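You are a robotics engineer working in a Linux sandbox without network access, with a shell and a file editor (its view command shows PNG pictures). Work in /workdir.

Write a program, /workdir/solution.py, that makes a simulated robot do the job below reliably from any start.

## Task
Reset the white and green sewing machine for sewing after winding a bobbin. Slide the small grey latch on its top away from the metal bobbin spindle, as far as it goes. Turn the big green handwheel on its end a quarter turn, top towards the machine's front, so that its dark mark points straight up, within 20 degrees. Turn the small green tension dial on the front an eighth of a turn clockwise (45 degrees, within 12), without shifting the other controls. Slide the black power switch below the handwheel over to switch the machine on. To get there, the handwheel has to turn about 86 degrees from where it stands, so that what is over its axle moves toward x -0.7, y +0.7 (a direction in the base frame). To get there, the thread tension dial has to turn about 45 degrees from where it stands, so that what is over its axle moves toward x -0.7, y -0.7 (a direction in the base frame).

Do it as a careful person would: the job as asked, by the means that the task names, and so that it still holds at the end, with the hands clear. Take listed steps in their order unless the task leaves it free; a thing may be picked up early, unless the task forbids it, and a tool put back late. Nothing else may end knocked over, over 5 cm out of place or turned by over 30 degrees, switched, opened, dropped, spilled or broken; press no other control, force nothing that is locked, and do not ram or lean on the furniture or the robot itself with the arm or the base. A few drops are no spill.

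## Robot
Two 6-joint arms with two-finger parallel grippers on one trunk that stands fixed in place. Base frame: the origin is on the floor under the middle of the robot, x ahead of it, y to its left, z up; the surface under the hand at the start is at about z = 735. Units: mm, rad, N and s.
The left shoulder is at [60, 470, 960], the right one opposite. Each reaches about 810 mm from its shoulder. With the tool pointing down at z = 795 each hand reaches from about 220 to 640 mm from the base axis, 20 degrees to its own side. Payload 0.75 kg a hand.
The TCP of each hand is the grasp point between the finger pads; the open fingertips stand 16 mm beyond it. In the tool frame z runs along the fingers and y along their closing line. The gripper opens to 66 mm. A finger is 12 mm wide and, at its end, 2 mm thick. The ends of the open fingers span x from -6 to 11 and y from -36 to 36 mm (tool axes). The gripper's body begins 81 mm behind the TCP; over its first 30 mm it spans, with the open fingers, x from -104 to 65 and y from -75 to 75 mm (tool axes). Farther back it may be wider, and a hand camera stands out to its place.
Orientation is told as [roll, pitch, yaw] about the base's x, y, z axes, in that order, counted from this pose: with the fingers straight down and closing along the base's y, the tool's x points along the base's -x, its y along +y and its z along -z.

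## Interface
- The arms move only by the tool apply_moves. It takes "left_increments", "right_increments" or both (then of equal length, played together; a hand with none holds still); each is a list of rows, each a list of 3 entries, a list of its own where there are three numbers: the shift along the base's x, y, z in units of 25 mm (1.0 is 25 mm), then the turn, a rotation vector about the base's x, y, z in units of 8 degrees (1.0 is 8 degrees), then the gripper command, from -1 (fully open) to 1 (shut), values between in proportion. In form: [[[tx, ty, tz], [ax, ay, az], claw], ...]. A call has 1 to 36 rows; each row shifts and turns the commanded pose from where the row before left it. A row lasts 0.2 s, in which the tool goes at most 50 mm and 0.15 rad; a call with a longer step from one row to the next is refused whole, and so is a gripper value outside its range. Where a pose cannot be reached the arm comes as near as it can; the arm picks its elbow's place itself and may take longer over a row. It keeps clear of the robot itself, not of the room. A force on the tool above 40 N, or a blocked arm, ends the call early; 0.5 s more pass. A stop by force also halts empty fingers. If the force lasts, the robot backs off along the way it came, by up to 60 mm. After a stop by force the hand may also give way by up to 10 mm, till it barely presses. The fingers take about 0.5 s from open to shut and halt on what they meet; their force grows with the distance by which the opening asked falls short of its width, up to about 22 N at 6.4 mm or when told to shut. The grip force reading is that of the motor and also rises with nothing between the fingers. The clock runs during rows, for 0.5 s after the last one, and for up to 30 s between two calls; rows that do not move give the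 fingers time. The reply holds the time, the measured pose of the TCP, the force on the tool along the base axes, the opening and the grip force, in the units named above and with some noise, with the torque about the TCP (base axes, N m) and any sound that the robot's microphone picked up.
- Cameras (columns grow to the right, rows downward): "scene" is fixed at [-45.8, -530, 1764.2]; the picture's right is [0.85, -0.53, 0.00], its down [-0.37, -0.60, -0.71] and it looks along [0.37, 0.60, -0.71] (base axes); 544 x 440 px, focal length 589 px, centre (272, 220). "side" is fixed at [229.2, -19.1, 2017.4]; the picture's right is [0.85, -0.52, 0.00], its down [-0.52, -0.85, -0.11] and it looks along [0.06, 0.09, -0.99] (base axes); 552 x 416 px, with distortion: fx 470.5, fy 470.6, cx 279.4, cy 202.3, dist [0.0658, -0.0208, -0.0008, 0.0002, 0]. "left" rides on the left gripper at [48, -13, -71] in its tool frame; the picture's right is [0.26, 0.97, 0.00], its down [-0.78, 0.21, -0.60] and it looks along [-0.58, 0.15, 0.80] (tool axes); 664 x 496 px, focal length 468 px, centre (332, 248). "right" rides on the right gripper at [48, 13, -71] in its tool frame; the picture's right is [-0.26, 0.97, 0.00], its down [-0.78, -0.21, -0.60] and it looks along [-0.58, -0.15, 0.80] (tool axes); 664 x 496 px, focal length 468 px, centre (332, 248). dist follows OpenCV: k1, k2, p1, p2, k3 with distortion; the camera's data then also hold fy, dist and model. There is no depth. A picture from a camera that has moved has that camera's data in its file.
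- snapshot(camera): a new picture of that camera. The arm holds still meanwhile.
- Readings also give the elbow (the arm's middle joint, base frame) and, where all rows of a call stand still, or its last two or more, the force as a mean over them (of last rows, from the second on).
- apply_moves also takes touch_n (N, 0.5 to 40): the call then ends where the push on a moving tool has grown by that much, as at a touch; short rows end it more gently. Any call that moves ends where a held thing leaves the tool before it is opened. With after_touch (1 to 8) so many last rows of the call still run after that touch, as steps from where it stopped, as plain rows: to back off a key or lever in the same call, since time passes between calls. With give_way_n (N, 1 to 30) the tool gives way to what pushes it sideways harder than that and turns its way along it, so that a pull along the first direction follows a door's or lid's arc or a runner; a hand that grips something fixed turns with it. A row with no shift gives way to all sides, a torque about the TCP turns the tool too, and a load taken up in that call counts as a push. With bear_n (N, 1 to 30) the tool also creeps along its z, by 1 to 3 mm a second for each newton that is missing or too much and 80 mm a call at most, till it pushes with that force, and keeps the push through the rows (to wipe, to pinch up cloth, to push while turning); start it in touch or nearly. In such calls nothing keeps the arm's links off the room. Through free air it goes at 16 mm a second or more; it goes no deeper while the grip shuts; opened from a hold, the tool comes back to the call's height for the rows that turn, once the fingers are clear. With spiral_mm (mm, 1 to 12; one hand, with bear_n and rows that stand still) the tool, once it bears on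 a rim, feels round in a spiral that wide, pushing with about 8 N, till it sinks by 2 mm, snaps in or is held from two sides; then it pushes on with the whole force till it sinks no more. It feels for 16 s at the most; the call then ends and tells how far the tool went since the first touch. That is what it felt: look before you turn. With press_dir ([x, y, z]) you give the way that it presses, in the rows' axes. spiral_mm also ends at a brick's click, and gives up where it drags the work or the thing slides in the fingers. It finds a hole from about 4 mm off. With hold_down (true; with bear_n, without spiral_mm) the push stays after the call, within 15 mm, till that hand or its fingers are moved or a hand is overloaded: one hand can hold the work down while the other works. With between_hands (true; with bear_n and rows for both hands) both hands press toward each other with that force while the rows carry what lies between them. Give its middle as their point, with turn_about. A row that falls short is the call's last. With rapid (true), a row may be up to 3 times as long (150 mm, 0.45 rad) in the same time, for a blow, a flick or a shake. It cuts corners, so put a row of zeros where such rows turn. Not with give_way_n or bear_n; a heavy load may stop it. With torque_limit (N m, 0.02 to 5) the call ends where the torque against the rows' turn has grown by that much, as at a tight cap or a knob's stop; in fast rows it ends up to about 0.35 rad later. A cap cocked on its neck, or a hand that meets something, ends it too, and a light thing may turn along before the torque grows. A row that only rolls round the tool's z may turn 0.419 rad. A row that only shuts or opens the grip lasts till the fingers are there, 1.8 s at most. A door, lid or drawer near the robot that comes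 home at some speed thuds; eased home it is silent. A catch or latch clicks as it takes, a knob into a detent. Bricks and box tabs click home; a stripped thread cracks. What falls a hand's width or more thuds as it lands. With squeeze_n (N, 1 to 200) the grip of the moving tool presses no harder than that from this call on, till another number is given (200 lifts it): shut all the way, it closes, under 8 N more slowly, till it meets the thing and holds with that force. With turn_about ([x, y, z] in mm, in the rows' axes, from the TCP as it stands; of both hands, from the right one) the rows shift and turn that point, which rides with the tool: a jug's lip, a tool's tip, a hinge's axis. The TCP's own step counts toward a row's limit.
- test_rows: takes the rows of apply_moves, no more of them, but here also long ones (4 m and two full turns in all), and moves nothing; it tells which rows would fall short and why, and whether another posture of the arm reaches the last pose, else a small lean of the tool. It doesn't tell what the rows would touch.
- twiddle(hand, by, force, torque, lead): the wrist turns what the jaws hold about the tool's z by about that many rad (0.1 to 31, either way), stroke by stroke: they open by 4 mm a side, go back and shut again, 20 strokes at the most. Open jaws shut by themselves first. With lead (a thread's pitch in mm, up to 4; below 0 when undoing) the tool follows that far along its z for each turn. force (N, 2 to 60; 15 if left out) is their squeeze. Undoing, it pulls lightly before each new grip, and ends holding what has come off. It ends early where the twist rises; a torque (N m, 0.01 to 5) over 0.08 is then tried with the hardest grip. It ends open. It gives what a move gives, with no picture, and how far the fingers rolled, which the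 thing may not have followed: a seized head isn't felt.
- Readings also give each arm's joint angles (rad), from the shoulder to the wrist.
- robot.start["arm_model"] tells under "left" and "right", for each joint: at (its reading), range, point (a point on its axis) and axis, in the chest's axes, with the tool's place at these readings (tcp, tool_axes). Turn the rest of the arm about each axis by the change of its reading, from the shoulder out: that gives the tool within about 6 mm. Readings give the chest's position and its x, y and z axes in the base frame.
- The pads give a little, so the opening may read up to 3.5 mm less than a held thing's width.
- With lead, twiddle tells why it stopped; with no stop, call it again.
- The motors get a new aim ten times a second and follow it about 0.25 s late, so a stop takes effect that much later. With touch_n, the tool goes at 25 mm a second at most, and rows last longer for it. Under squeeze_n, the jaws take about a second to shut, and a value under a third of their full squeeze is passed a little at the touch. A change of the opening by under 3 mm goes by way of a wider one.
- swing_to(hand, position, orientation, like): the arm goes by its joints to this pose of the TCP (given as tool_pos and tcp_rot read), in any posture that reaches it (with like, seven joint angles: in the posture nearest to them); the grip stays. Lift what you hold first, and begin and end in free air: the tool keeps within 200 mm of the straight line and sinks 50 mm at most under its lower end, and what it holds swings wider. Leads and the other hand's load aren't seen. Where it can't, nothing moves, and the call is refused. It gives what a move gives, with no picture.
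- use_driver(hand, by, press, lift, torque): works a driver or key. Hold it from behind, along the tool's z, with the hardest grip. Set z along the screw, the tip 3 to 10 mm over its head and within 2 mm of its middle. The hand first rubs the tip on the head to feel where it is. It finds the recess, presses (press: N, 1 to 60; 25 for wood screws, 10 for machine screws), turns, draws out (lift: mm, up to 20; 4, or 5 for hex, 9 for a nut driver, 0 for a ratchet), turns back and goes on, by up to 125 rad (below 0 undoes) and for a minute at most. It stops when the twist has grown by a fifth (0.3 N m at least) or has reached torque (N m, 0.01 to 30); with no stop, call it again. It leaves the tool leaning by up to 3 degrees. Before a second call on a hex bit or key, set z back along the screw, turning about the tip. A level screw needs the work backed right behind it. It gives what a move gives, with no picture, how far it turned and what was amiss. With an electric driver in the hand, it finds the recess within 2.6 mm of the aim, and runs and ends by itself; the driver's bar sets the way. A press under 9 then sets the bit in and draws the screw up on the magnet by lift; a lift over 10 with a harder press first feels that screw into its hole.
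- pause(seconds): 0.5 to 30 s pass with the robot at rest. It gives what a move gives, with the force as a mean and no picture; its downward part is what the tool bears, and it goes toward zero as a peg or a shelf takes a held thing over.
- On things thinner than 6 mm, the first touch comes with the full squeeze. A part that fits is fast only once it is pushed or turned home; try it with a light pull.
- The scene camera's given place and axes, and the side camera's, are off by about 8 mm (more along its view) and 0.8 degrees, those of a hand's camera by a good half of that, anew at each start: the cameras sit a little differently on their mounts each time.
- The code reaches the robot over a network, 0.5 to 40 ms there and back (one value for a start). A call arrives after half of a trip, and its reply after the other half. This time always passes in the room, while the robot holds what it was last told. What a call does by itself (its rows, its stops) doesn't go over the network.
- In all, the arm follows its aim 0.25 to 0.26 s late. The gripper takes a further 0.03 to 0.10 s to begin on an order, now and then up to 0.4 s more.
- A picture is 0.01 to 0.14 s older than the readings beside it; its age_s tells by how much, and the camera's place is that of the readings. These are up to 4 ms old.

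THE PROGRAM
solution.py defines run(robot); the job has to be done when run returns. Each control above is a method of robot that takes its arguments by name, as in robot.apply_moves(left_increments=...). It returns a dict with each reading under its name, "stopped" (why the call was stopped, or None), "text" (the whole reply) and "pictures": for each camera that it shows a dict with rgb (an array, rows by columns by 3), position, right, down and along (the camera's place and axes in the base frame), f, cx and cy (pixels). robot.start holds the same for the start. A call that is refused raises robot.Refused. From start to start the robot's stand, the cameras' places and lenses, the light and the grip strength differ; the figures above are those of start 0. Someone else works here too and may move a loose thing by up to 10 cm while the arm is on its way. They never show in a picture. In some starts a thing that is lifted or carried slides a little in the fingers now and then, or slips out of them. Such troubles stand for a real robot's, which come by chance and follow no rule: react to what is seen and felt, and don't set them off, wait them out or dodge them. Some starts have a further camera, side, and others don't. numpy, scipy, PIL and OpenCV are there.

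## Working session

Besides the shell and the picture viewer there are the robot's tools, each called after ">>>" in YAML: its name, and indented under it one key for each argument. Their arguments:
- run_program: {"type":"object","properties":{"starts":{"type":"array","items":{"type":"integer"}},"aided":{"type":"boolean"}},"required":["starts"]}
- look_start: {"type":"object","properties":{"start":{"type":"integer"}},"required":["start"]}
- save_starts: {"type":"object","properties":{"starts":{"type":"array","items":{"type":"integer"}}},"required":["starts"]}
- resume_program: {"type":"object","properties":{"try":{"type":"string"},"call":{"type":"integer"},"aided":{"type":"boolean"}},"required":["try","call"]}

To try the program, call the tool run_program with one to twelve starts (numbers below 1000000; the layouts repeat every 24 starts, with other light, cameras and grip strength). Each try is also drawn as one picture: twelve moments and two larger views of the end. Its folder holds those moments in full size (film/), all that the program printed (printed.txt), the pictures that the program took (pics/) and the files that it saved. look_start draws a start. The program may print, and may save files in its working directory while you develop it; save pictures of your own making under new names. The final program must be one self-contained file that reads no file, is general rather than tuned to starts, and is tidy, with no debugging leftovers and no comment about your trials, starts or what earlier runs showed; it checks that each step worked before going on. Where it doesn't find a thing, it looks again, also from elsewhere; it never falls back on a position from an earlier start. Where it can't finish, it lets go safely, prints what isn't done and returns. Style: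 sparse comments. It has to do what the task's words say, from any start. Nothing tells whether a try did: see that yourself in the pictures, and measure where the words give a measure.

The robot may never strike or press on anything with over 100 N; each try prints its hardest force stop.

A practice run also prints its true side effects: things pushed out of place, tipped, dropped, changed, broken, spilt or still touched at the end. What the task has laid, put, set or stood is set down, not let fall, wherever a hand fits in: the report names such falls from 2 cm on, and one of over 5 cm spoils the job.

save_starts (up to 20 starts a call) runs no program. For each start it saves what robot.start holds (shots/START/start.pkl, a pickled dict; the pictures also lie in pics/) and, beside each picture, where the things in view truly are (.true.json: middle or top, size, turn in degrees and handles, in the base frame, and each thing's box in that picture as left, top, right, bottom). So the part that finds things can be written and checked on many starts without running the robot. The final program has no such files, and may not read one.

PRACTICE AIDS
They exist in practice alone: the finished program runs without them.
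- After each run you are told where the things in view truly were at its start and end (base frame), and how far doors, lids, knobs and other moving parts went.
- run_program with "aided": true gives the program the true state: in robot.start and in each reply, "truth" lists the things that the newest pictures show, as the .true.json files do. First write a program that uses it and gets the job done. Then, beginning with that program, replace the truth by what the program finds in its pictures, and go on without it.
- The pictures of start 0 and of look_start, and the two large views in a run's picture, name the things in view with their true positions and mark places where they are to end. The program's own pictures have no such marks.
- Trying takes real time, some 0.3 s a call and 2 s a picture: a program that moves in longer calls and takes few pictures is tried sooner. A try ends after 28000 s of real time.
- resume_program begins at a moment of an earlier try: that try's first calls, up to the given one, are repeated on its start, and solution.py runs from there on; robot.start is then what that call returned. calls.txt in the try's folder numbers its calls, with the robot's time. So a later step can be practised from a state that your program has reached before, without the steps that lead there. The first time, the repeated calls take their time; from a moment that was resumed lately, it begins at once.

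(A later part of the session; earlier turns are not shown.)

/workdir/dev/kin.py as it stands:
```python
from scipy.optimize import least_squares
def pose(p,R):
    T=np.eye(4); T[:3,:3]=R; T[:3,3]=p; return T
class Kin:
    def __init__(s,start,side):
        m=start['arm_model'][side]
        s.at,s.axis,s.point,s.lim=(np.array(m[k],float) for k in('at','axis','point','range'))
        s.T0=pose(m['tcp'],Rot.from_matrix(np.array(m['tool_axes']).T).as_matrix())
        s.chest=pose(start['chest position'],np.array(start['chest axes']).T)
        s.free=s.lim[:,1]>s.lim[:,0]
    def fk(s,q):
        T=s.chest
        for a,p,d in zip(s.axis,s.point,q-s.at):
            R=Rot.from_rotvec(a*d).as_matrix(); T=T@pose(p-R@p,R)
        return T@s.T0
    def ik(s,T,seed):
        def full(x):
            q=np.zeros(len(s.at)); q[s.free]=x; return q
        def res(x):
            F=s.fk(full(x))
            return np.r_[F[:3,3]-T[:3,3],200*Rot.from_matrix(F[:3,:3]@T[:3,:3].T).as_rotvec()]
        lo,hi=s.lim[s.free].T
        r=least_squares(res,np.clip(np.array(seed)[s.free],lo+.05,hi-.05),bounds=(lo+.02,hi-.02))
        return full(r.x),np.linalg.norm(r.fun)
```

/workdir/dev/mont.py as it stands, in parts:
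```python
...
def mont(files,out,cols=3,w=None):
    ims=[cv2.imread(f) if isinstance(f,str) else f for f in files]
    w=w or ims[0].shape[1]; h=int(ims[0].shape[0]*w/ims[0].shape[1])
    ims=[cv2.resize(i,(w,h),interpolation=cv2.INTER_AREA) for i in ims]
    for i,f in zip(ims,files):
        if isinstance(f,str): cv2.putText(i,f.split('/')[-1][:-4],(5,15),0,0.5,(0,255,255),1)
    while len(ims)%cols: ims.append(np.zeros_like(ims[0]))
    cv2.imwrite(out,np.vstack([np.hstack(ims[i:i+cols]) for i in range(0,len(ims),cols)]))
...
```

>>> run_program:
  starts: [0,1,2]
  aided: true

```text
start 0: the program ran to its end; ended at 43 s after 50 calls; force stops 0; side effects: none; picture: runs/005_start0/film.png
truly, at the start (base frame, mm): bobbin winder latch middle [430.0, -30.0, 1027.0], slid to 7.0 (shut 0.0, open 7.0); handwheel middle [405.0, -54.0, 957.0], turned to 273.7 degrees (shut 0.0, open 360.0); thread tension dial middle [565.0, 194.0, 961.0], turned to -0.0 degrees (shut -120.0, open 120.0); sewing machine power switch middle [394.0, -29.0, 821.0], slid to -0.0 (shut 0.0, open 10.0); speed slider middle [456.0, 83.0, 814.0], slid to 0.0 (shut 0.0, open 58.0); embroidery hoop middle [377.0, -541.0, 739.0], turned 55.0 degrees; bobbin middle [441.0, -415.0, 741.0], turned -45.0 degrees; bobbin middle [417.0, -375.0, 741.0], turned -45.0 degrees
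truly, at the end (base frame, mm): bobbin winder latch middle [430.0, -30.0, 1027.0], slid to 7.0 (shut 0.0, open 7.0); handwheel middle [405.0, -54.0, 957.0], turned to 273.7 degrees (shut 0.0, open 360.0); thread tension dial middle [565.0, 194.0, 961.0], turned to -0.0 degrees (shut -120.0, open 120.0); sewing machine power switch middle [394.0, -29.0, 821.0], slid to -0.0 (shut 0.0, open 10.0); speed slider middle [456.0, 83.0, 814.0], slid to 0.0 (shut 0.0, open 58.0); needle up-down key middle [612.0, 232.0, 948.0], slid to -0.0 (shut 0.0, open 2.0); start key middle [633.0, 253.0, 948.0], slid to -0.0 (shut 0.0, open 2.0); lilac sample middle [606.0, 191.0, 852.0]; sewing machine middle [560.0, 150.0, 884.0], turned -135.0 degrees; foot pedal middle [602.0, 185.0, 830.0], turned -123.0 degrees; bobbin winder shaft middle [443.0, -16.0, 1023.0], turned to -0.0 degrees (shut 0.0, open 360.0); bobbin middle [417.0, -375.0, 741.0], turned -45.0 degrees; leather strap middle [437.0, 369.0, 671.0]; bobbin middle [441.0, -415.0, 741.0], turned -45.0 degrees; leather strap middle [447.0, 393.0, 665.0]; sewing machine cord middle [574.0, -346.0, 747.0]
truly, parts that move: bobbin winder latch slides from 0 (shut) to 7 (open) mm: 7 at the start, 7 to 7 on the way, 7 at the end; handwheel turns from 0 (shut) to 360 (open) degrees: 273.7 at the start, 273.7 to 273.7 on the way, 273.7 at the end; thread tension dial turns from -120 (shut) to 120 (open) degrees: -0 at the start, -0 to -0 on the way, -0 at the end; sewing machine power switch slides from 0 (shut) to 10 (open) mm: -0 at the start, -0 to -0 on the way, -0 at the end; speed slider slides from 0 (shut) to 58 (open) mm: 0 at the start, 0 to 0 on the way, 0 at the end; bobbin winder shaft turns from 0 (shut) to 360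 (open) degrees: -0 at the start, -0 to -0 on the way, -0 at the end; pedal treadle turns from 0 (shut) to 8 (open) degrees: -0 at the start, -0 to -0 on the way, -0 at the end; needle up-down key slides from 0 (shut) to 2 (open) mm: -0 at the start, -0 to -0 on the way, -0 at the end
.7 -6.7] rot [-1.1  0.8  0. ] F [-6.2, -6.1, 8.3] M [-0.29, 0.3, -0.03] gap 65.8 q [ 56.1  16.3   0.  140.7  12.1 -66.   -5. ] []
wh3 right t 20.1 cmd [369.9 -90.1 957. ] err [-3.7 -1.9 -5.8] rot [-0.6  0.5  0.1] F [-7.4, -9.0, 5.0] M [0.3, -0.23, -0.09] gap 65.8 q [ 55.   19.5   0.  134.3  11.1 -63.4  -5. ] []
wh4 right t 22.3 cmd [369.9 -90.1 957. ] err [-1.5 -1.9 -6.8] rot [-1.   0.4 -0.1] F [-5.0, -7.3, 3.4] M [0.12, -0.18, -0.05] gap 65.8 q [ 54.8  19.6   0.  134.1  11.1 -63.1  39.7] []
wh5 right t 25.9 cmd [369.9 -90.1 957. ] err [-1.6 -1.4 -6.9] rot [-0.7  0.7  0. ] F [-2.0, -5.4, 2.4] M [0.03, -0.01, 0.04] gap 65.8 q [ 54.8  19.6   0.  134.   11.  -62.9 -49.9] []
sw1 right t 28.3 cmd [326.8 -96.5 842. ] err [ 0.9 -0.4 -1.5] rot [-0.1 -0.2 -0. ] F [0.0, 0.8, 4.3] M [0.22, -0.26, -0.12] gap 65.8 q [ 60.8  27.9   0.  136.1  18.4 -54.8  -5.6] []
sw2 right t 29.5 cmd [351.5 -71.7 834. ] err [-1.9 -3.  -5.1] rot [-0.5  0.4  0.1] F [-6.0, -7.4, 7.5] M [0.29, -0.22, -0.16] gap 65.8 q [ 59.1  31.9   0.  129.1  17.  -51.   -5.9] []
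sw3 right t 30.5 cmd [365.7 -57.6 829. ] err [-2.1 -3.4 -5.7] rot [-0.6  0.5  0.1] F [-7.1, -8.9, 5.7] M [0.3, -0.22, -0.17] gap 65.8 q [ 58.2  34.3   0.  124.7  16.4 -49.   -6.3] []
 right t 31.5 cmd [326.8 -96.5 842. ] err [  0.8  -1.  -17.9] rot [-2.   0.9  0.1] F [4.9, 7.8, -11.4] M [-0.26, 0.24, 0.11] gap 65.8 q [ 60.6  30.1   0.  135.3  18.2 -53.9  -5.7] []
dfar left t 33.8 cmd [ 454.   305.2 1127. ] err [-2.2  2.1 -3.1] rot [0.1 0.5 0.5] F [-11.4, 5.3, -6.7] M [0.1, 0.37, 0.0] gap 65.9 q [ 18.9  -5.5   0.   89.    8.4  68.2 -16.7] []
swing left t 36.9 cmd [489.4 269.8 977. ] err [ 0.1 -1.4 -1.5] rot [ 0.3  0.1 -0.1] F [2.5, -2.1, 5.3] M [0.14, 0.13, 0.17] gap 65.9 q [ 12.1   9.8   0.  131.5 -45.2 -49.   26.6] []
time: 36.9

di1 left t 37.8 cmd [489.4 269.8 977. ] err [-0.2 -1.  -1.9] rot [ 0.3  0.2 -0.1] F [1.4, -2.2, 5.1] M [0.09, 0.1, 0.13] gap 65.9 q [ 12.1   9.8   0.  131.5 -45.4 -49.   26.8] []
di2 left t 39.0 cmd [517.7 241.5 967. ] err [-2.7  1.9 -6. ] rot [ 0.4  1.2 -0. ] F [-10.3, 3.2, 5.9] M [0.32, 0.21, 0.01] gap 65.9 q [ 15.3  18.4   0.  125.9 -37.7 -53.8  21.5] []
di3 left t 40.0 cmd [535.4 223.9 961. ] err [-2.1  1.7 -6.8] rot [0.7 1.1 0.2] F [-10.4, 4.1, 5.9] M [0.34, 0.27, 0.0] gap 65.9 q [ 17.4  24.8   0.  121.3 -32.5 -59.   17.7] []
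di4 left t 42.6 cmd [535.4 223.9 961. ] err [-2.2  0.5 -6.1] rot [0.8 0.6 0.1] F [-5.7, 2.8, 6.2] M [0.34, 0.2, 0.01] gap 65.9 q [ 17.5  24.9   0.  121.2 -32.5 -59.5  77.2] []

start 1: the program ran to its end; ended at 43 s after 50 calls; force stops 0; side effects: none; picture: runs/005_start1/film.png
truly, at the start (base frame, mm): bobbin winder latch middle [536.0, 6.0, 1027.0], slid to 7.0 (shut 0.0, open 7.0); handwheel middle [512.0, -19.0, 957.0], turned to 273.7 degrees (shut 0.0, open 360.0); thread tension dial middle [671.0, 230.0, 961.0], turned to -0.0 degrees (shut -120.0, open 120.0); sewing machine power switch middle [500.0, 6.0, 821.0], slid to -0.0 (shut 0.0, open 10.0); speed slider middle [562.0, 118.0, 814.0], slid to 0.0 (shut 0.0, open 58.0)
truly, at the end (base frame, mm): bobbin winder latch middle [536.0, 6.0, 1027.0], slid to 7.0 (shut 0.0, open 7.0); handwheel middle [512.0, -19.0, 957.0], turned to 273.7 degrees (shut 0.0, open 360.0); thread tension dial middle [671.0, 230.0, 961.0], turned to -0.0 degrees (shut -120.0, open 120.0); sewing machine power switch middle [500.0, 6.0, 821.0], slid to -0.0 (shut 0.0, open 10.0); speed slider middle [562.0, 118.0, 814.0], slid to 0.0 (shut 0.0, open 58.0); needle up-down key middle [718.0, 268.0, 948.0], slid to -0.0 (shut 0.0, open 2.0); start key middle [739.0, 289.0, 948.0], slid to -0.0 (shut 0.0, open 2.0); lilac sample middle [712.0, 227.0, 852.0]; sewing machine middle [666.0, 185.0, 884.0], turned -135.0 degrees; foot pedal middle [708.0, 220.0, 830.0], turned -123.0 degrees; bobbin winder shaft middle [549.0, 19.0, 1023.0], turned to -0.0 degrees (shut 0.0, open 360.0); bobbin middle [523.0, -339.0, 741.0], turned -45.0 degrees; bobbin middle [547.0, -380.0, 741.0], turned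 -45.0 degrees; leather strap middle [543.0, 405.0, 671.0]; sewing machine cord middle [680.0, -311.0, 747.0]; leather strap middle [553.0, 428.0, 665.0]
truly, parts that move: bobbin winder latch slides from 0 (shut) to 7 (open) mm: 7 at the start, 7 to 7 on the way, 7 at the end; handwheel turns from 0 (shut) to 360 (open) degrees: 273.7 at the start, 273.7 to 273.7 on the way, 273.7 at the end; thread tension dial turns from -120 (shut) to 120 (open) degrees: -0 at the start, -0 to -0 on the way, -0 at the end; sewing machine power switch slides from 0 (shut) to 10 (open) mm: -0 at the start, -0 to -0 on the way, -0 at the end; speed slider slides from 0 (shut) to 58 (open) mm: 0 at the start, 0 to 0 on the way, 0 at the end; bobbin winder shaft turns from 0 (shut) to 360 (open) degrees: -0 at the start, -0 to -0 on the way, -0 at the end; needle up-down key slides from 0 (shut) to 2 (open) mm: -0 at the start, -0 to -0 on the way, -0 at the end; start key slides from 0 (shut) to 2 (open) mm: -0 at the start, -0 to -0 on the way, -0 at the end
t [-1.3  1.   0.1] F [-8.8, -9.5, 7.2] M [-0.31, 0.3, 0.0] gap 66.0 q [ 45.1  25.9   0.  119.7   0.  -54.   -0.2] []
wh3 right t 19.9 cmd [475.9 -54.1 957. ] err [-4.3 -4.1 -5.6] rot [-1.   0.6  0.1] F [-12.3, -10.1, 4.7] M [0.31, -0.29, -0.09] gap 66.0 q [ 44.9  29.3   0.  112.9  -0.3 -51.   -0.2] []
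wh4 right t 22.1 cmd [475.9 -54.1 957. ] err [ -2.1  -3.4 -10.1] rot [-1.   0.9 -0.2] F [-8.2, -9.4, 3.2] M [0.26, -0.32, 0.02] gap 66.0 q [ 45.   30.1   0.  112.4   0.1 -51.2  44.7] []
wh5 right t 25.7 cmd [475.9 -54.1 957. ] err [-2.3 -1.3 -9.7] rot [-0.7  1.1  0.2] F [-7.9, -7.3, 4.4] M [-0.08, 0.18, -0.05] gap 66.0 q [ 45.   30.3   0.  112.1  -0.1 -51.  -44.7] []
sw1 right t 28.0 cmd [432.8 -60.5 842. ] err [-0.1  0.6 -1. ] rot [-0.1 -0.2 -0.2] F [3.1, 1.1, 3.9] M [0.26, -0.28, 0.04] gap 66.0 q [ 49.2  35.1   0.  115.9   6.3 -41.2  -3.5] []
sw2 right t 29.2 cmd [457.5 -35.7 834. ] err [-4.5 -2.6 -7.9] rot [-0.7  0.6  0.1] F [-10.3, -10.9, 7.0] M [0.37, -0.21, -0.11] gap 66.0 q [ 48.9  39.9   0.  108.    6.2 -37.1  -3.7] []
sw3 right t 30.2 cmd [471.7 -21.6 829. ] err [-5.1 -2.9 -7.2] rot [-0.8  0.5  0. ] F [-10.8, -11.5, 6.0] M [0.29, -0.27, -0.02] gap 66.0 q [ 48.8  42.6   0.  102.9   6.2 -34.6  -4. ] []
 right t 31.1 cmd [432.8 -60.5 842. ] err [ -0.5  -4.1 -24.4] rot [-2.1  1.6  0.1] F [7.3, 10.8, -9.9] M [-0.26, 0.3, -0.03] gap 66.0 q [ 48.7  37.5   0.  115.4   5.4 -40.4  -3.2] []
dfar left t 33.8 cmd [ 560.   341.2 1127. ] err [-0.   4.7 -4. ] rot [-0.   1.   0.3] F [-19.9, 3.1, -10.3] M [0.14, 0.39, 0.0] gap 66.1 q [  9.1  14.4   0.   63.7  13.1  75.7 -25.9] []
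swing left t 37.0 cmd [595.4 305.8 977. ] err [ 0.6 -0.7 -2.9] rot [0.5 0.2 0.1] F [4.5, -2.1, 5.2] M [0.14, 0.17, 0.29] gap 66.1 q [  3.8  23.6   0.  108.4 -60.8 -47.6  41. ] []
time: 37.0

di1 left t 37.9 cmd [595.4 305.8 977. ] err [ 0.3 -0.7 -3.4] rot [0.5 0.2 0.1] F [2.7, -2.1, 6.1] M [0.19, 0.15, 0.32] gap 66.1 q [  3.8  23.6   0.  108.5 -60.9 -47.7  41. ] []
di2 left t 39.1 cmd [623.7 277.5 967. ] err [-1.2  2.5 -9.4] rot [0.6 1.4 0.2] F [-14.9, 2.3, 4.8] M [0.3, 0.23, 0.14] gap 66.1 q [  6.8  31.3   0.  102.1 -53.3 -49.7  36.5] []
di3 left t 40.1 cmd [641.4 259.9 961. ] err [-2.7  0.6 -9.9] rot [0.4 1.5 0. ] F [-15.1, 2.5, 5.6] M [0.31, 0.22, 0.13] gap 66.1 q [  8.9  36.8   0.   97.3 -47.4 -53.3  32.7] []
di4 left t 42.7 cmd [641.4 259.9 961. ] err [-2.2  0.5 -9.6] rot [ 0.3  1.2 -0. ] F [-10.5, 1.7, 3.5] M [-0.17, -0.1, 0.01] gap 66.1 q [  8.9  36.9   0.   97.2 -47.1 -53.6  92.3] []

start 2: the program ran to its end; ended at 43 s after 50 calls; force stops 0; side effects: none; picture: runs/005_start2/film.png
truly, at the start (base frame, mm): bobbin winder latch middle [501.0, -30.0, 1027.0], slid to 7.0 (shut 0.0, open 7.0); handwheel middle [476.0, -54.0, 957.0], turned to 273.7 degrees (shut 0.0, open 360.0); thread tension dial middle [636.0, 194.0, 961.0], turned to -0.0 degrees (shut -120.0, open 120.0); sewing machine power switch middle [465.0, -29.0, 821.0], slid to -0.0 (shut 0.0, open 10.0); speed slider middle [527.0, 83.0, 814.0], slid to 0.0 (shut 0.0, open 58.0)
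truly, at the end (base frame, mm): bobbin winder latch middle [501.0, -30.0, 1027.0], slid to 7.0 (shut 0.0, open 7.0); handwheel middle [476.0, -54.0, 957.0], turned to 273.7 degrees (shut 0.0, open 360.0); thread tension dial middle [636.0, 194.0, 961.0], turned to -0.0 degrees (shut -120.0, open 120.0); sewing machine power switch middle [465.0, -29.0, 821.0], slid to -0.0 (shut 0.0, open 10.0); speed slider middle [527.0, 83.0, 814.0], slid to 0.0 (shut 0.0, open 58.0); needle up-down key middle [683.0, 232.0, 948.0], slid to -0.0 (shut 0.0, open 2.0); start key middle [704.0, 253.0, 948.0], slid to -0.0 (shut 0.0, open 2.0); lilac sample middle [676.0, 191.0, 852.0]; sewing machine middle [631.0, 150.0, 884.0], turned -135.0 degrees; foot pedal middle [672.0, 185.0, 830.0], turned -123.0 degrees; presser foot middle [785.0, 257.0, 834.0], slid to 0.4 (shut 0.0, open 11.0); bobbin winder shaft middle [514.0, -16.0, 1023.0], turned to -0.0 degrees (shut 0.0, open 360.0); bobbin middle [488.0, -375.0, 741.0], turned -45.0 degrees; bobbin middle [511.0, -415.0, 741.0], turned -45.0 degrees; leather strap middle [508.0, 369.0, 671.0]; sewing machine cord middle [644.0, -346.0, 747.0]
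truly, parts that move: bobbin winder latch slides from 0 (shut) to 7 (open) mm: 7 at the start, 7 to 7 on the way, 7 at the end; handwheel turns from 0 (shut) to 360 (open) degrees: 273.7 at the start, 273.7 to 273.7 on the way, 273.7 at the end; thread tension dial turns from -120 (shut) to 120 (open) degrees: -0 at the start, -0 to -0 on the way, -0 at the end; sewing machine power switch slides from 0 (shut) to 10 (open) mm: -0 at the start, -0 to -0 on the way, -0 at the end; speed slider slides from 0 (shut) to 58 (open) mm: 0 at the start, 0 to 0 on the way, 0 at the end; bobbin winder shaft turns from 0 (shut) to 360 (open) degrees: -0 at the start, -0 to -0 on the way, -0 at the end; needle up-down key slides from 0 (shut) to 2 (open) mm: -0 at the start, -0 to -0 on the way, -0 at the end; start key slides from 0 (shut) to 2 (open) mm: -0 at the start, -0 to -0 on the way, -0 at the end
] rot [-1.   1.  -0.1] F [-5.1, -7.5, 7.5] M [-0.38, 0.33, 0.08] gap 66.0 q [ 44.9  20.8   0.  130.9   0.  -60.3   0. ] []
wh3 right t 19.9 cmd [440.9 -90.1 957. ] err [-3.2 -1.  -8.7] rot [-0.6  0.7 -0.1] F [-7.9, -9.8, 4.7] M [0.3, -0.32, 0.09] gap 66.0 q [ 45.2  24.6   0.  124.    0.4 -57.7  -0.2] []
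wh4 right t 22.1 cmd [440.9 -90.1 957. ] err [ -3.2  -0.7 -10.7] rot [-1.1  1.1  0.3] F [-4.5, -2.4, -1.3] M [0.29, -0.27, -0.1] gap 66.0 q [ 45.   24.7   0.  124.   -0.4 -57.1  45.1] []
wh5 right t 25.6 cmd [440.9 -90.1 957. ] err [ -2.3  -1.  -10.4] rot [-0.9  1.2  0.2] F [-3.2, -1.7, 2.8] M [-0.17, 0.21, 0.0] gap 66.0 q [ 45.   24.7   0.  123.8  -0.2 -57.  -44.7] []
sw1 right t 28.0 cmd [397.8 -96.5 842. ] err [ 0.3 -1.2 -1.1] rot [-0.2 -0.  -0.1] F [0.5, 2.5, 2.5] M [0.3, -0.27, -0.12] gap 66.0 q [ 49.5  30.6   0.  127.5   6.  -48.   -2.6] []
sw2 right t 29.2 cmd [422.5 -71.7 834. ] err [-4.  -3.6 -4.8] rot [-0.5  0.4 -0. ] F [-8.3, -8.6, 6.3] M [0.33, -0.26, -0.14] gap 66.0 q [ 49.2  34.9   0.  120.2   5.6 -44.4  -2.6] []
sw3 right t 30.1 cmd [436.7 -57.6 829. ] err [-4.2 -3.2 -6.5] rot [-0.5  0.6  0.1] F [-8.6, -8.3, 5.2] M [0.35, -0.27, -0.12] gap 66.0 q [ 49.   37.8   0.  115.2   5.5 -42.3  -2.7] []
 right t 31.1 cmd [397.8 -96.5 842. ] err [ -0.9  -3.9 -23.7] rot [-2.   1.5 -0.1] F [7.1, 7.3, -10.9] M [-0.38, 0.26, 0.09] gap 66.0 q [ 49.3  33.4   0.  126.9   5.6 -47.8  -2.5] []
dfar left t 33.8 cmd [ 525.   305.2 1127. ] err [-3.4  3.5 -4.1] rot [0.1 0.5 0.4] F [-15.5, 4.9, -8.4] M [0.17, 0.33, -0.02] gap 65.9 q [ 15.4   7.7   0.   73.2   9.9  71.4 -20. ] []
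swing left t 36.9 cmd [560.4 269.8 977. ] err [ 0.4 -0.6 -2.1] rot [ 0.4  0.2 -0.1] F [2.2, -3.3, 4.8] M [0.19, 0.18, 0.26] gap 65.9 q [  9.7  19.3   0.  115.8 -52.3 -45.9  34.4] []
time: 36.9

di1 left t 37.9 cmd [560.4 269.8 977. ] err [ 0.1 -0.5 -2.5] rot [ 0.5  0.3 -0.1] F [1.9, -1.8, 6.1] M [0.19, 0.18, 0.3] gap 65.9 q [  9.7  19.3   0.  115.9 -52.3 -46.   34.4] []
di2 left t 39.0 cmd [588.7 241.5 967. ] err [-4.6  2.7 -7.6] rot [0.6 1.4 0.2] F [-12.6, 3.7, 5.5] M [0.3, 0.25, 0.09] gap 65.9 q [ 12.6  26.7   0.  110.2 -44.6 -48.9  29.4] []
di3 left t 40.0 cmd [606.4 223.9 961. ] err [-4.2  3.4 -9.7] rot [0.6 1.5 0.3] F [-12.4, 4.1, 5.2] M [0.31, 0.24, 0.07] gap 65.9 q [ 14.3  32.9   0.  105.2 -38.9 -53.4  25.4] []
di4 left t 42.6 cmd [606.4 223.9 961. ] err [-1.9  1.1 -8.8] rot [0.7 0.7 0. ] F [-11.4, 3.9, 5.0] M [0.08, 0.01, -0.06] gap 65.9 q [ 14.4  33.3   0.  104.4 -39.2 -53.6  85.1] []
```

```bash
cd /workdir; cat dev/base0.py dev/kin.py > dev/t5.py; cat >> dev/t5.py <<'E'
np.set_printoptions(precision=2)
st=pickle.load(open('shots/0/start.pkl','rb')); K={s:Kin(st,s) for s in('left','right')}
for s in (0,1):
    prev={}
    for tag,side,r in pickle.load(open(f'runs/005_start{s}/log.pkl','rb')):
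        if 'read' not in r or tag=='half': continue
        q=np.array(r['read'][side+'_joint angles']); qc,e=K[side].ik(pose(*r['cmd']),q)
        F=K[side].fk(q)
        d=q-prev.get(side,q); prev[side]=q
        print(tag.ljust(5),'dq',np.degrees(d)[[0,1,3,4,5,6]].round(0),'err',np.degrees(q-qc)[[0,1,3,4,5,6]],'fk',(F[:3,3]-r['read'][side+'_tool_pos']).round(1))
E
python3 dev/t5.py; python3 - <<'E'
import sys,pickle,cv2; sys.path.insert(0,'/workdir/dev'); from mont import mont
L=pickle.load(open('/workdir/runs/005_start1/log.pkl','rb')); o=[]
for t,s,r in L:
    if t in('open','scene'): continue
    im=cv2.cvtColor(r['pictures'][s]['rgb'],cv2.COLOR_RGB2BGR); cv2.putText(im,t,(5,25),0,1,(0,255,255),2); o.append(im)
mont(o,'/workdir/pics/a.png',5,380)
E
```

```text
open  dq [0. 0. 0. 0. 0. 0.] err [-0.1   0.04  0.05  0.12  0.02 -0.06] fk [-0.  -0.1 -0.4]
open  dq [0. 0. 0. 0. 0. 0.] err [-0.    0.04  0.01 -0.12  0.04  0.05] fk [ 0.   0.2 -0.2]
far   dq [ 55.   3.   9.  -5. -42.  10.] err [ 0.34 -0.69  0.87 -0.37 -0.19  0.82] fk [ 0.1 -0.7  0. ]
la1   dq [ -2.  16. -13.  -0.  -8.  -1.] err [ 0.4  -0.56  1.33 -0.15 -0.41  0.59] fk [ 0.1 -0.   0.4]
la2   dq [ -1.   6.   1.  -1. -12.   0.] err [ 0.24  0.14 -0.13 -0.02 -0.09  0.02] fk [ 0.2 -0.2  0.2]
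la3   dq [-0.  6. -3.  0. -3.  0.] err [ 0.48  0.28  0.45 -0.2   0.03  0.34] fk [-0.5  0.4  0.6]
la4   dq [-0.  2. -1.  0. -1.  0.] err [ 0.38  0.14  0.66 -0.28 -0.14  0.48] fk [-0.6  0.5  0.6]
wh1   dq [  5.  -7.  63.  22. -97. -17.] err [-0.09 -0.01 -0.1   0.07  0.78 -0.02] fk [ 0.1 -0.4 -0.4]
wh2   dq [ -1.   9.  -5.  -3. -13.   2.] err [ 0.2   0.02  0.91  0.2   0.48 -0.15] fk [-0.  -0.3 -0.2]
wh3   dq [-1.  3. -6. -1.  3.  0.] err [ 0.22  0.3   0.78  0.14 -0.32  0.07] fk [ 0.5 -0.3 -0.1]
wh4   dq [-0.  0. -0.  0.  0. 45.] err [ 0.02  0.4   0.54  0.2   0.04 -0.27] fk [ 0.3 -0.6  0. ]
wh5   dq [  0.   0.  -0.  -0.   0. -90.] err [-0.02  0.4   0.49 -0.03  0.22  0.17] fk [ 0.3 -0.6 -0.1]
sw1   dq [ 6.  8.  2.  7.  8. 44.] err [-0.13  0.34 -0.06 -0.09 -0.39 -0.14] fk [ 0.  -0.   0.4]
sw2   dq [-2.  4. -7. -1.  4. -0.] err [-0.08  0.39  0.48 -0.21 -0.18  0.29] fk [ 0.3 -0.2  0. ]
sw3   dq [-1.  2. -4. -1.  2. -0.] err [-0.08  0.4   0.56 -0.32 -0.26  0.31] fk [0.1 0.1 0.3]
dfar  dq [ 19.  14.  -2.   9. -41. -17.] err [-0.09 -0.34  0.7  -0.11  0.06  0.53] fk [-0.1 -0.2  0.6]
di1   dq [  -7.   15.   43.  -54. -117.   43.] err [ 0.23  0.2  -0.19 -0.16  0.34  0.06] fk [ 0.3 -0.6  0.2]
di2   dq [ 3.  9. -6.  8. -5. -5.] err [-0.16  0.09  0.55 -0.44  0.43  0.41] fk [ 0.3 -0.2  0.1]
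di3   dq [ 2.  6. -5.  5. -5. -4.] err [ 0.    0.16  0.62 -0.04  0.66 -0.02] fk [-0.2 -0.5 -0.7]
di4   dq [ 0.  0. -0.  0. -0. 59.] err [ 0.06  0.27  0.51 -0.01  0.25 -0.56] fk [-0.1 -0.2 -0.2]
open  dq [0. 0. 0. 0. 0. 0.] err [ 0.02  0.01  0.05  0.01  0.05 -0.01] fk [-0.2  0.  -0.3]
open  dq [0. 0. 0. 0. 0. 0.] err [ 0.02  0.09 -0.05 -0.    0.06  0.13] fk [ 0.2  0.  -0.1]
far   dq [ 44.  22. -11.   1. -41.  -1.] err [-0.47 -1.    1.83  0.25 -0.3   0.05] fk [-0.3  0.2  0.1]
la1   dq [  1.  18. -22.  -1.  -2.   1.] err [-0.21 -0.85  2.26  0.3  -0.75 -0.26] fk [-0.2  0.1 -0.1]
la2   dq [  0.   5.  -0.  -0. -11.   0.] err [-0.1  -0.37  1.07  0.13 -0.35  0.03] fk [ 0.5  0.  -0.3]
la3   dq [ 0.  7. -7. -0.  0.  0.] err [ 0.07 -0.75  2.32  0.01 -0.66  0.2 ] fk [-0.2 -0.1  0. ]
la4   dq [ 0.  3. -4.  0.  0. -0.] err [ 0.07 -0.71  2.32  0.01 -1.16  0.14] fk [-0.   0.   0.4]
wh1   dq [   0.  -18.   78.    0. -100.   -1.] err [ 0.18  0.12 -0.01  0.25  0.53 -0.34] fk [-0.4  0.1 -0.7]
wh2   dq [ -0.   7.  -6.  -0. -10.   0.] err [ 0.07 -0.36  1.02 -0.03  0.92 -0.11] fk [ 0.  -0.2 -0. ]
wh3   dq [-0.  3. -7. -0.  3.  0.] err [-0.1  -0.46  1.42 -0.31  0.16 -0.11] fk [ 0.3 -0.2  0.2]
wh4   dq [ 0.  1. -0.  0. -0. 45.] err [-0.03  0.34  0.96  0.15 -0.05 -0.29] fk [-0.2  0.   0.4]
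wh5   dq [  0.   0.  -0.  -0.   0. -89.] err [-0.06  0.57  0.67 -0.2   0.18  0.41] fk [ 0.3 -0.8 -1.3]
sw1   dq [ 4.  5.  4.  6. 10. 41.] err [ 0.12  0.31 -0.08  0.43 -0.34 -0.4 ] fk [ 0.  -0.4 -0.5]
sw2   dq [-0.  5. -8. -0.  4. -0.] err [ 0.14  0.32  0.81  0.33 -0.31 -0.26] fk [ 0.8 -0.7  0.7]
sw3   dq [-0.  3. -5.  0.  3. -0.] err [ 0.26  0.18  1.03  0.27 -0.22 -0.29] fk [-0.4 -0.1 -0.5]
dfar  dq [  9.  34. -27.  13. -33. -26.] err [-0.59  0.22  0.15  0.36  0.57 -0.25] fk [-0.3 -0.6  0.4]
di1   dq [  -5.    9.   45.  -74. -123.   67.] err [ 0.18  0.29 -0.02 -0.03  0.48 -0.29] fk [-0.1 -0.1 -0.6]
di2   dq [ 3.  8. -6.  8. -2. -5.] err [-0.14  0.49  0.39 -0.44  0.71  0.4 ] fk [ 0.3 -0.4 -0.8]
di3   dq [ 2.  6. -5.  6. -4. -4.] err [-0.    0.34  0.66 -0.46  0.52  0.51] fk [ 0.2 -0.3 -0.3]
di4   dq [ 0.  0. -0.  0. -0. 60.] err [ 0.    0.45  0.55 -0.15  0.28  0.09] fk [ 0.3 -0.1  0.2]
```

View /workdir/pics/a.png

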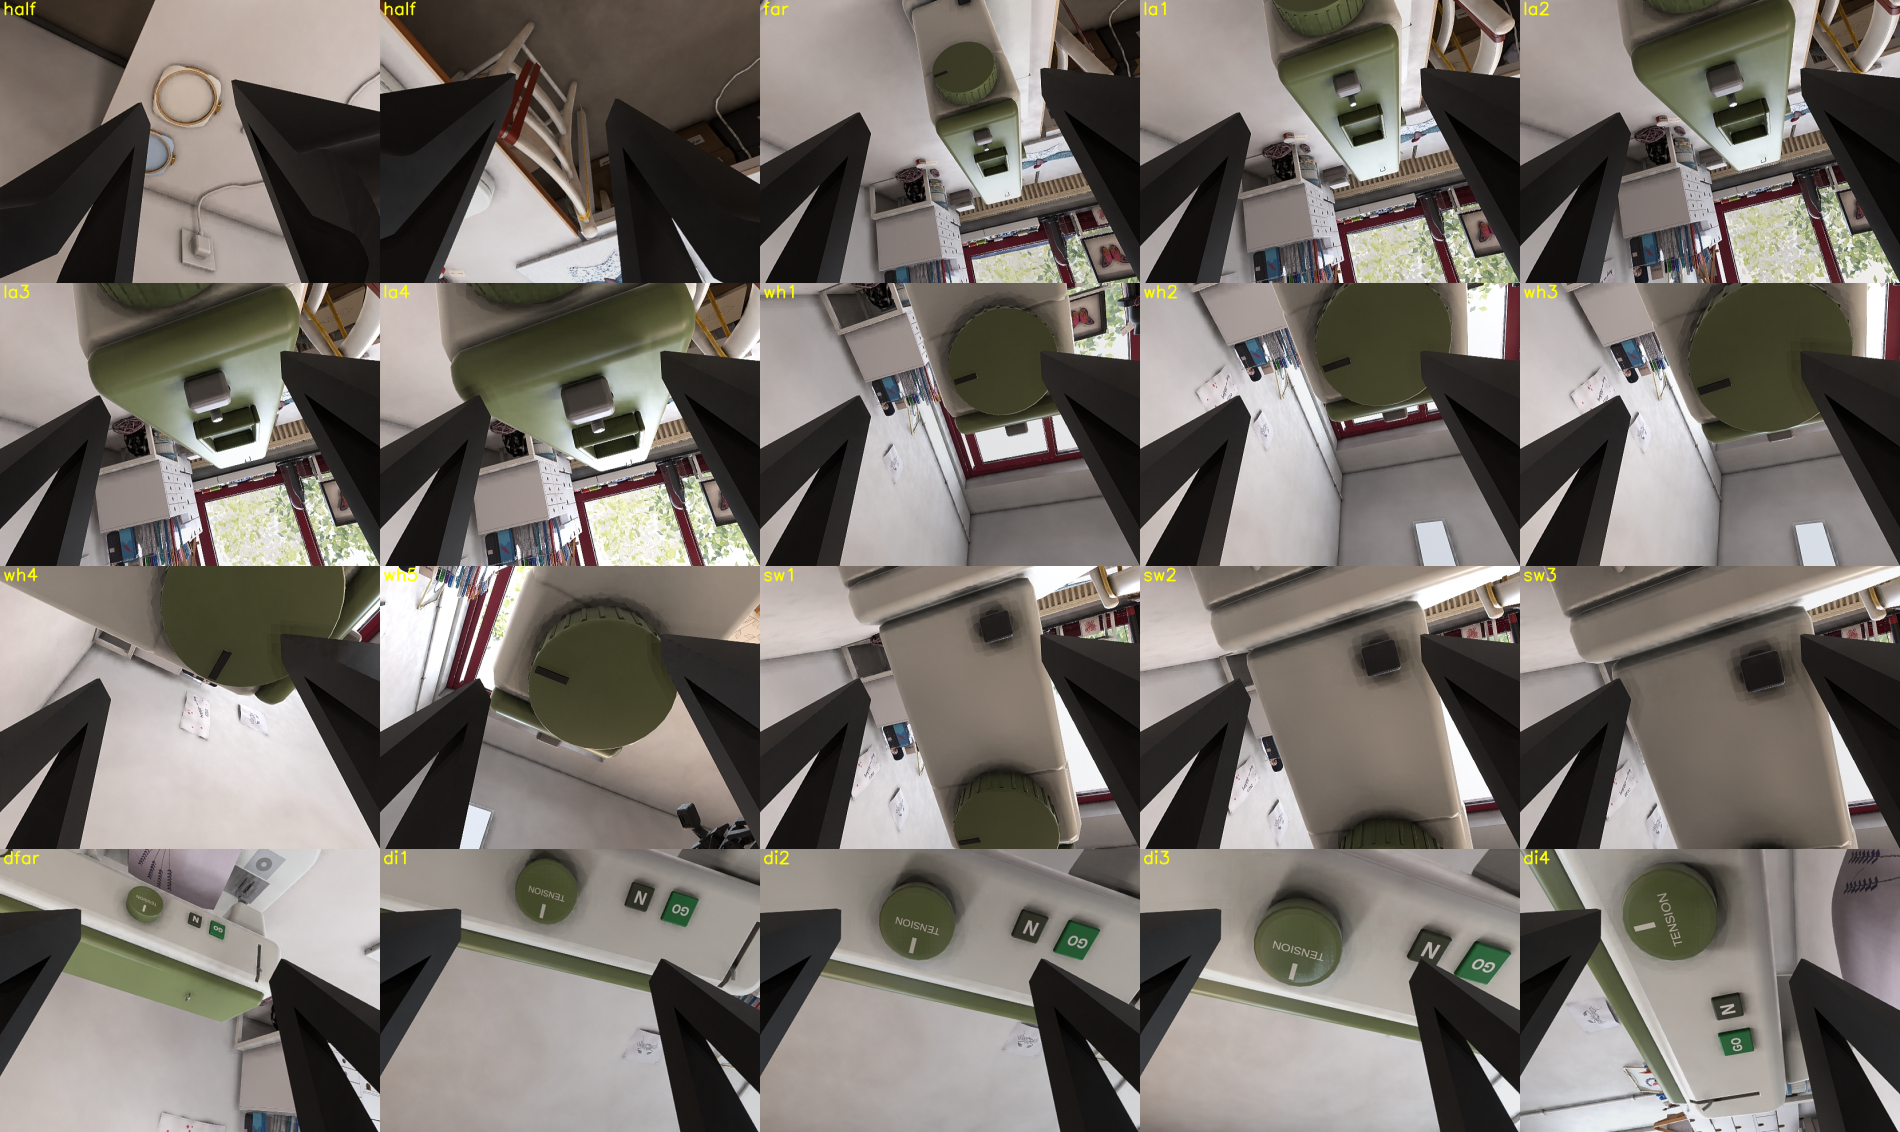

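```bash
cd /workdir; cat > dev/vis0.py <<'E'
import numpy as np, cv2, pickle, itertools
from scipy.spatial.transform import Rotation as Rot
from scipy.optimize import least_squares
from scipy.ndimage import map_coordinates
np.set_printoptions(precision=2, suppress=True, linewidth=170)
R0=np.diag([-1.,1,-1])
def pose(p,R):
    T=np.eye(4); T[:3,:3]=R; T[:3,3]=p; return T
def nudge(x): return pose(x[:3],Rot.from_rotvec(x[3:]).as_matrix())
def apply(T,X): return X@T[:3,:3].T+T[:3,3]
inv=np.linalg.inv
def tool(r,side): return pose(r[side+'_tool_pos'],Rot.from_euler('xyz',r[side+'_tcp_rot']).as_matrix()@R0)
class View:
    def __init__(s,pic):
        s.rgb=pic['rgb']; s.h,s.w=s.rgb.shape[:2]
        s.f=np.array([pic['f'],pic.get('fy',pic['f'])]); s.c=np.array([pic['cx'],pic['cy']])-.5; s.dist=pic.get('dist')
        s.T=pose(pic['position'],Rot.from_matrix(np.c_[pic['right'],pic['down'],pic['along']]).as_matrix())
        im=cv2.GaussianBlur(s.rgb.astype(np.float32),(0,0),.8)
        px=im[::4,::4].reshape(-1,3); lum=px.mean(1)
        pale=(lum>70)&(px.max(1)<250)&(px.min(1)>.68*px.max(1))&(px[:,0]>.97*px[:,1])
        white=np.median(px[pale]/lum[pale,None],0) if pale.sum()>200 else np.ones(3)
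        r,g,b=np.moveaxis(im/white,2,0)
        s.lum=(r+g+b)/3
        s.green=np.clip(((g-b)*.5+(g-r)*.8)/(s.lum+20)/.2,0,1)
        s.ch={'green':s.green,'grey':1-s.green,'dark':-np.log(s.lum+25)}
    def project(s,C):
        x=C[:,:2]/np.maximum(C[:,2:],1.)
        if s.dist is not None:
            k1,k2,p1,p2,k3=s.dist; r2=np.minimum((x**2).sum(1,keepdims=True),1.); a,b=x[:,:1],x[:,1:]
            x=x*(1+r2*(k1+r2*(k2+r2*k3)))+np.c_[2*p1*a*b+p2*(r2+2*a*a),p1*(r2+2*b*b)+2*p2*a*b]
        return x*s.f+s.c
    def at(s,img,px): return map_coordinates(img,[px[...,1],px[...,0]],order=1,mode='nearest')
def outline(view,T,V,step=5):
    C=apply(T,V)
    if C[:,2].min()<5: return None
    P=view.project(C); idx=cv2.convexHull(P.astype(np.float32),returnPoints=False)[:,0]
    nxt=np.roll(idx,-1); d=P[nxt]-P[idx]; ln=np.linalg.norm(d,axis=1); cum=np.r_[0,np.cumsum(ln)]
    a=np.arange(step/2,cum[-1],step); k=np.searchsorted(cum,a)-1; t=(a-cum[k])/ln[k]
    i,j=idx[k],nxt[k]; t=t*C[i,2]/(t*C[i,2]+(1-t)*C[j,2])
    n=np.c_[d[k,1],-d[k,0]]/ln[k,None]
    X=V[i]*(1-t[:,None])+V[j]*t[:,None]; px=view.project(apply(T,X))
    ok=(px>4).all(1)&(px<[view.w-5,view.h-5]).all(1)
    return dict(i=i[ok],j=j[ok],t=t[ok],X=X[ok],px=px[ok],n=n[ok],hull=P[idx])
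def search(view,kind,px,n,reach):
    s=np.arange(-reach-2,reach+2.1,.5); pts=px[:,None]+s[None,:,None]*n[:,None]
    v=view.at(view.ch[kind],pts); d=v[:,:-8]-v[:,8:]+v[:,2:-6]-v[:,6:-2]
    L=view.at(view.lum,pts); g=np.abs(L[:,3:-5]-L[:,5:-3])
    sc=np.maximum(d,0)*(g+3)**.7*np.exp(-.5*(s[4:-4]/(reach*1.0))**2)
    k=np.clip(sc.argmax(1),1,sc.shape[1]-2); r=np.arange(len(k))
    a,b,c=sc[r,k-1],sc[r,k],sc[r,k+1]
    return s[4:-4][k]+np.clip(.25*(a-c)/np.minimum(a-2*b+c,-1e-9),-.5,.5),d[r,k]/2
def draw(view,O,k=1):
    im=cv2.resize(cv2.cvtColor(view.rgb,cv2.COLOR_RGB2BGR),None,fx=k,fy=k)
    for o in O:
        for p in o['px']: cv2.circle(im,tuple(np.round((p+.5)*k-.5).astype(int).tolist()),1,(0,0,255),-1)
    return im
E
cat > dev/fing.py <<'E'
import sys; sys.path.insert(0,'dev')
from vis0 import *; from mont import mont
def finger(th,gap,sg):
    x0,x1,t,xa,xb,w,yi,yb=th
    V=[(x,gap/2+y,16) for x in(x0,x1) for y in(yi,t)]+[(x,gap/2+y,-20) for x in(xa,xb) for y in(yb,w)]
    return np.array(V,float)*[1,sg,1]
D=[]
for s in range(0,40):
    d=pickle.load(open(f'shots/{s}/start.pkl','rb'))
    for side in('right','left'): D.append([(s,side),View(d['pictures'][side]),d[side+'_finger_gap']])
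    if s==0: M0={side:inv(tool(d,side))@View(d['pictures'][side]).T for side in('right','left')}
for s in range(3):
    for tag,side,r in pickle.load(open(f'runs/005_start{s}/log.pkl','rb')):
        if tag=='half': D.append([(s,side),View(r['pictures'][side]),r['read'][side+'_finger_gap']])
Ms={side:[] for side in M0}
for s in range(40):
    d=pickle.load(open(f'shots/{s}/start.pkl','rb'))
    for side in M0: Ms[side].append(inv(tool(d,side))@View(d['pictures'][side]).T)
for side in M0:
    M0[side]=pose(np.mean([m[:3,3] for m in Ms[side]],0),Rot.from_matrix([m[:3,:3] for m in Ms[side]]).mean().as_matrix()); print(side,M0[side][:3,3],Rot.from_matrix(M0[side][:3,:3]).as_rotvec()*1000)
keys=sorted({d[0] for d in D}); X={k:np.zeros(6) for k in keys}
th=np.array([-6,6,2,-14,14,12,0,0.]); SG=np.r_[[2.5]*3,[.005]*3]
for reach in (35,25,15,8,4,3,3):
    E={k:[] for k in keys}
    for k,v,gap in D:
        gap=66 if gap>65 else gap
        T=inv(M0[k[1]]@nudge(X[k]))
        for sg in(1,-1):
            o=outline(v,T,finger(th,gap,sg),6); m=(o['X'][:,2]>-15)
            off,st=search(v,'dark',o['px'],o['n'],reach); m&=st>.4
            E[k].append((v,gap,sg,o['i'][m],o['j'][m],o['t'][m,None],(o['px']+off[:,None]*o['n'])[m],o['n'][m]))
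    def res(k,x,th):
        T=inv(M0[k[1]]@nudge(x)); r=[]
        for v,gap,sg,i,j,t,q,n in E[k]:
            V=finger(th,gap,sg); r.append(((v.project(apply(T,V[i]*(1-t)+V[j]*t))-q)*n).sum(1))
        r=np.concatenate(r); c=reach/5
        return np.r_[r/(1+(r/c)**2)**.25,x/SG]
    for it in range(4):
        H=np.eye(8)*.01; g=np.zeros(8); B={}
        for k in keys:
            r=res(k,X[k],th)
            Jx=np.array([(res(k,X[k]+e,th)-r)/e.sum() for e in np.diag(SG*1e-3)]).T
            Jt=np.array([(res(k,X[k],th+e)-r)/1e-3 for e in np.eye(8)*1e-3]).T
            A=inv(Jx.T@Jx); C=Jx.T@Jt; H+=Jt.T@Jt-C.T@A@C; g+=Jt.T@r-C.T@A@Jx.T@r; B[k]=(A,C,Jx.T@r)
        dt=-np.linalg.solve(H,g); th=th+dt
        for k in keys: A,C,b=B[k]; X[k]=X[k]-A@(b+C@dt)
    print(reach,th,np.sqrt(np.mean(np.concatenate([res(k,X[k],th) for k in keys])**2)))
for side in M0:
    A=np.array([X[k] for k in keys if k[1]==side])*[1,1,1,57,57,57]; print(side,A.mean(0),A.std(0))
pickle.dump((X,th,M0),open('dev/mounts.pkl','wb'))
ims=[]
for k,v,gap in [D[0],D[3],D[-2],D[-1]]:
    ims.append(draw(v,[outline(v,inv(M0[k[1]]@nudge(X[k])),finger(th,gap,sg)) for sg in(1,-1)]))
mont(ims,'pics/a.png',2,664)
E
time python3 dev/fing.py
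```

```text
right [ 48.05  12.77 -70.79] [-448.28 -582.36 1759.28]
left [ 48.09 -12.66 -71.5 ] [-543.67 -418.72 1264.3 ]
35 [ -3.15   6.44   2.66 -15.61  13.79  16.1   -0.16   2.93] 4.189547342664043
25 [ -3.35   6.66   2.14 -15.06  14.3   16.17   0.19   3.19] 2.2171835488563647
15 [ -3.14   6.9    1.62 -15.24  14.44  16.36   0.12   3.31] 1.3434773980577293
8 [ -3.01   6.99   1.63 -15.16  14.41  16.78   0.08   3.29] 0.6671673791116096
4 [ -3.19   6.82   1.65 -15.41  14.16  17.     0.09   3.32] 0.41603417002453263
3 [ -3.12   6.9    1.67 -15.36  14.21  17.06   0.1    3.33] 0.3525346495443713
3 [ -3.04   6.97   1.69 -15.27  14.3   17.06   0.11   3.34] 0.3354464583322595
right [ 0.06  0.71 -0.22  0.03 -0.09  0.05] [2.81 2.99 5.49 0.19 0.18 0.24]
left [-0.08 -0.17  1.04 -0.01 -0.01 -0.07] [2.32 3.32 5.82 0.18 0.14 0.22]
real	0m25.704s
user	0m23.219s
sys	0m1.510s
```

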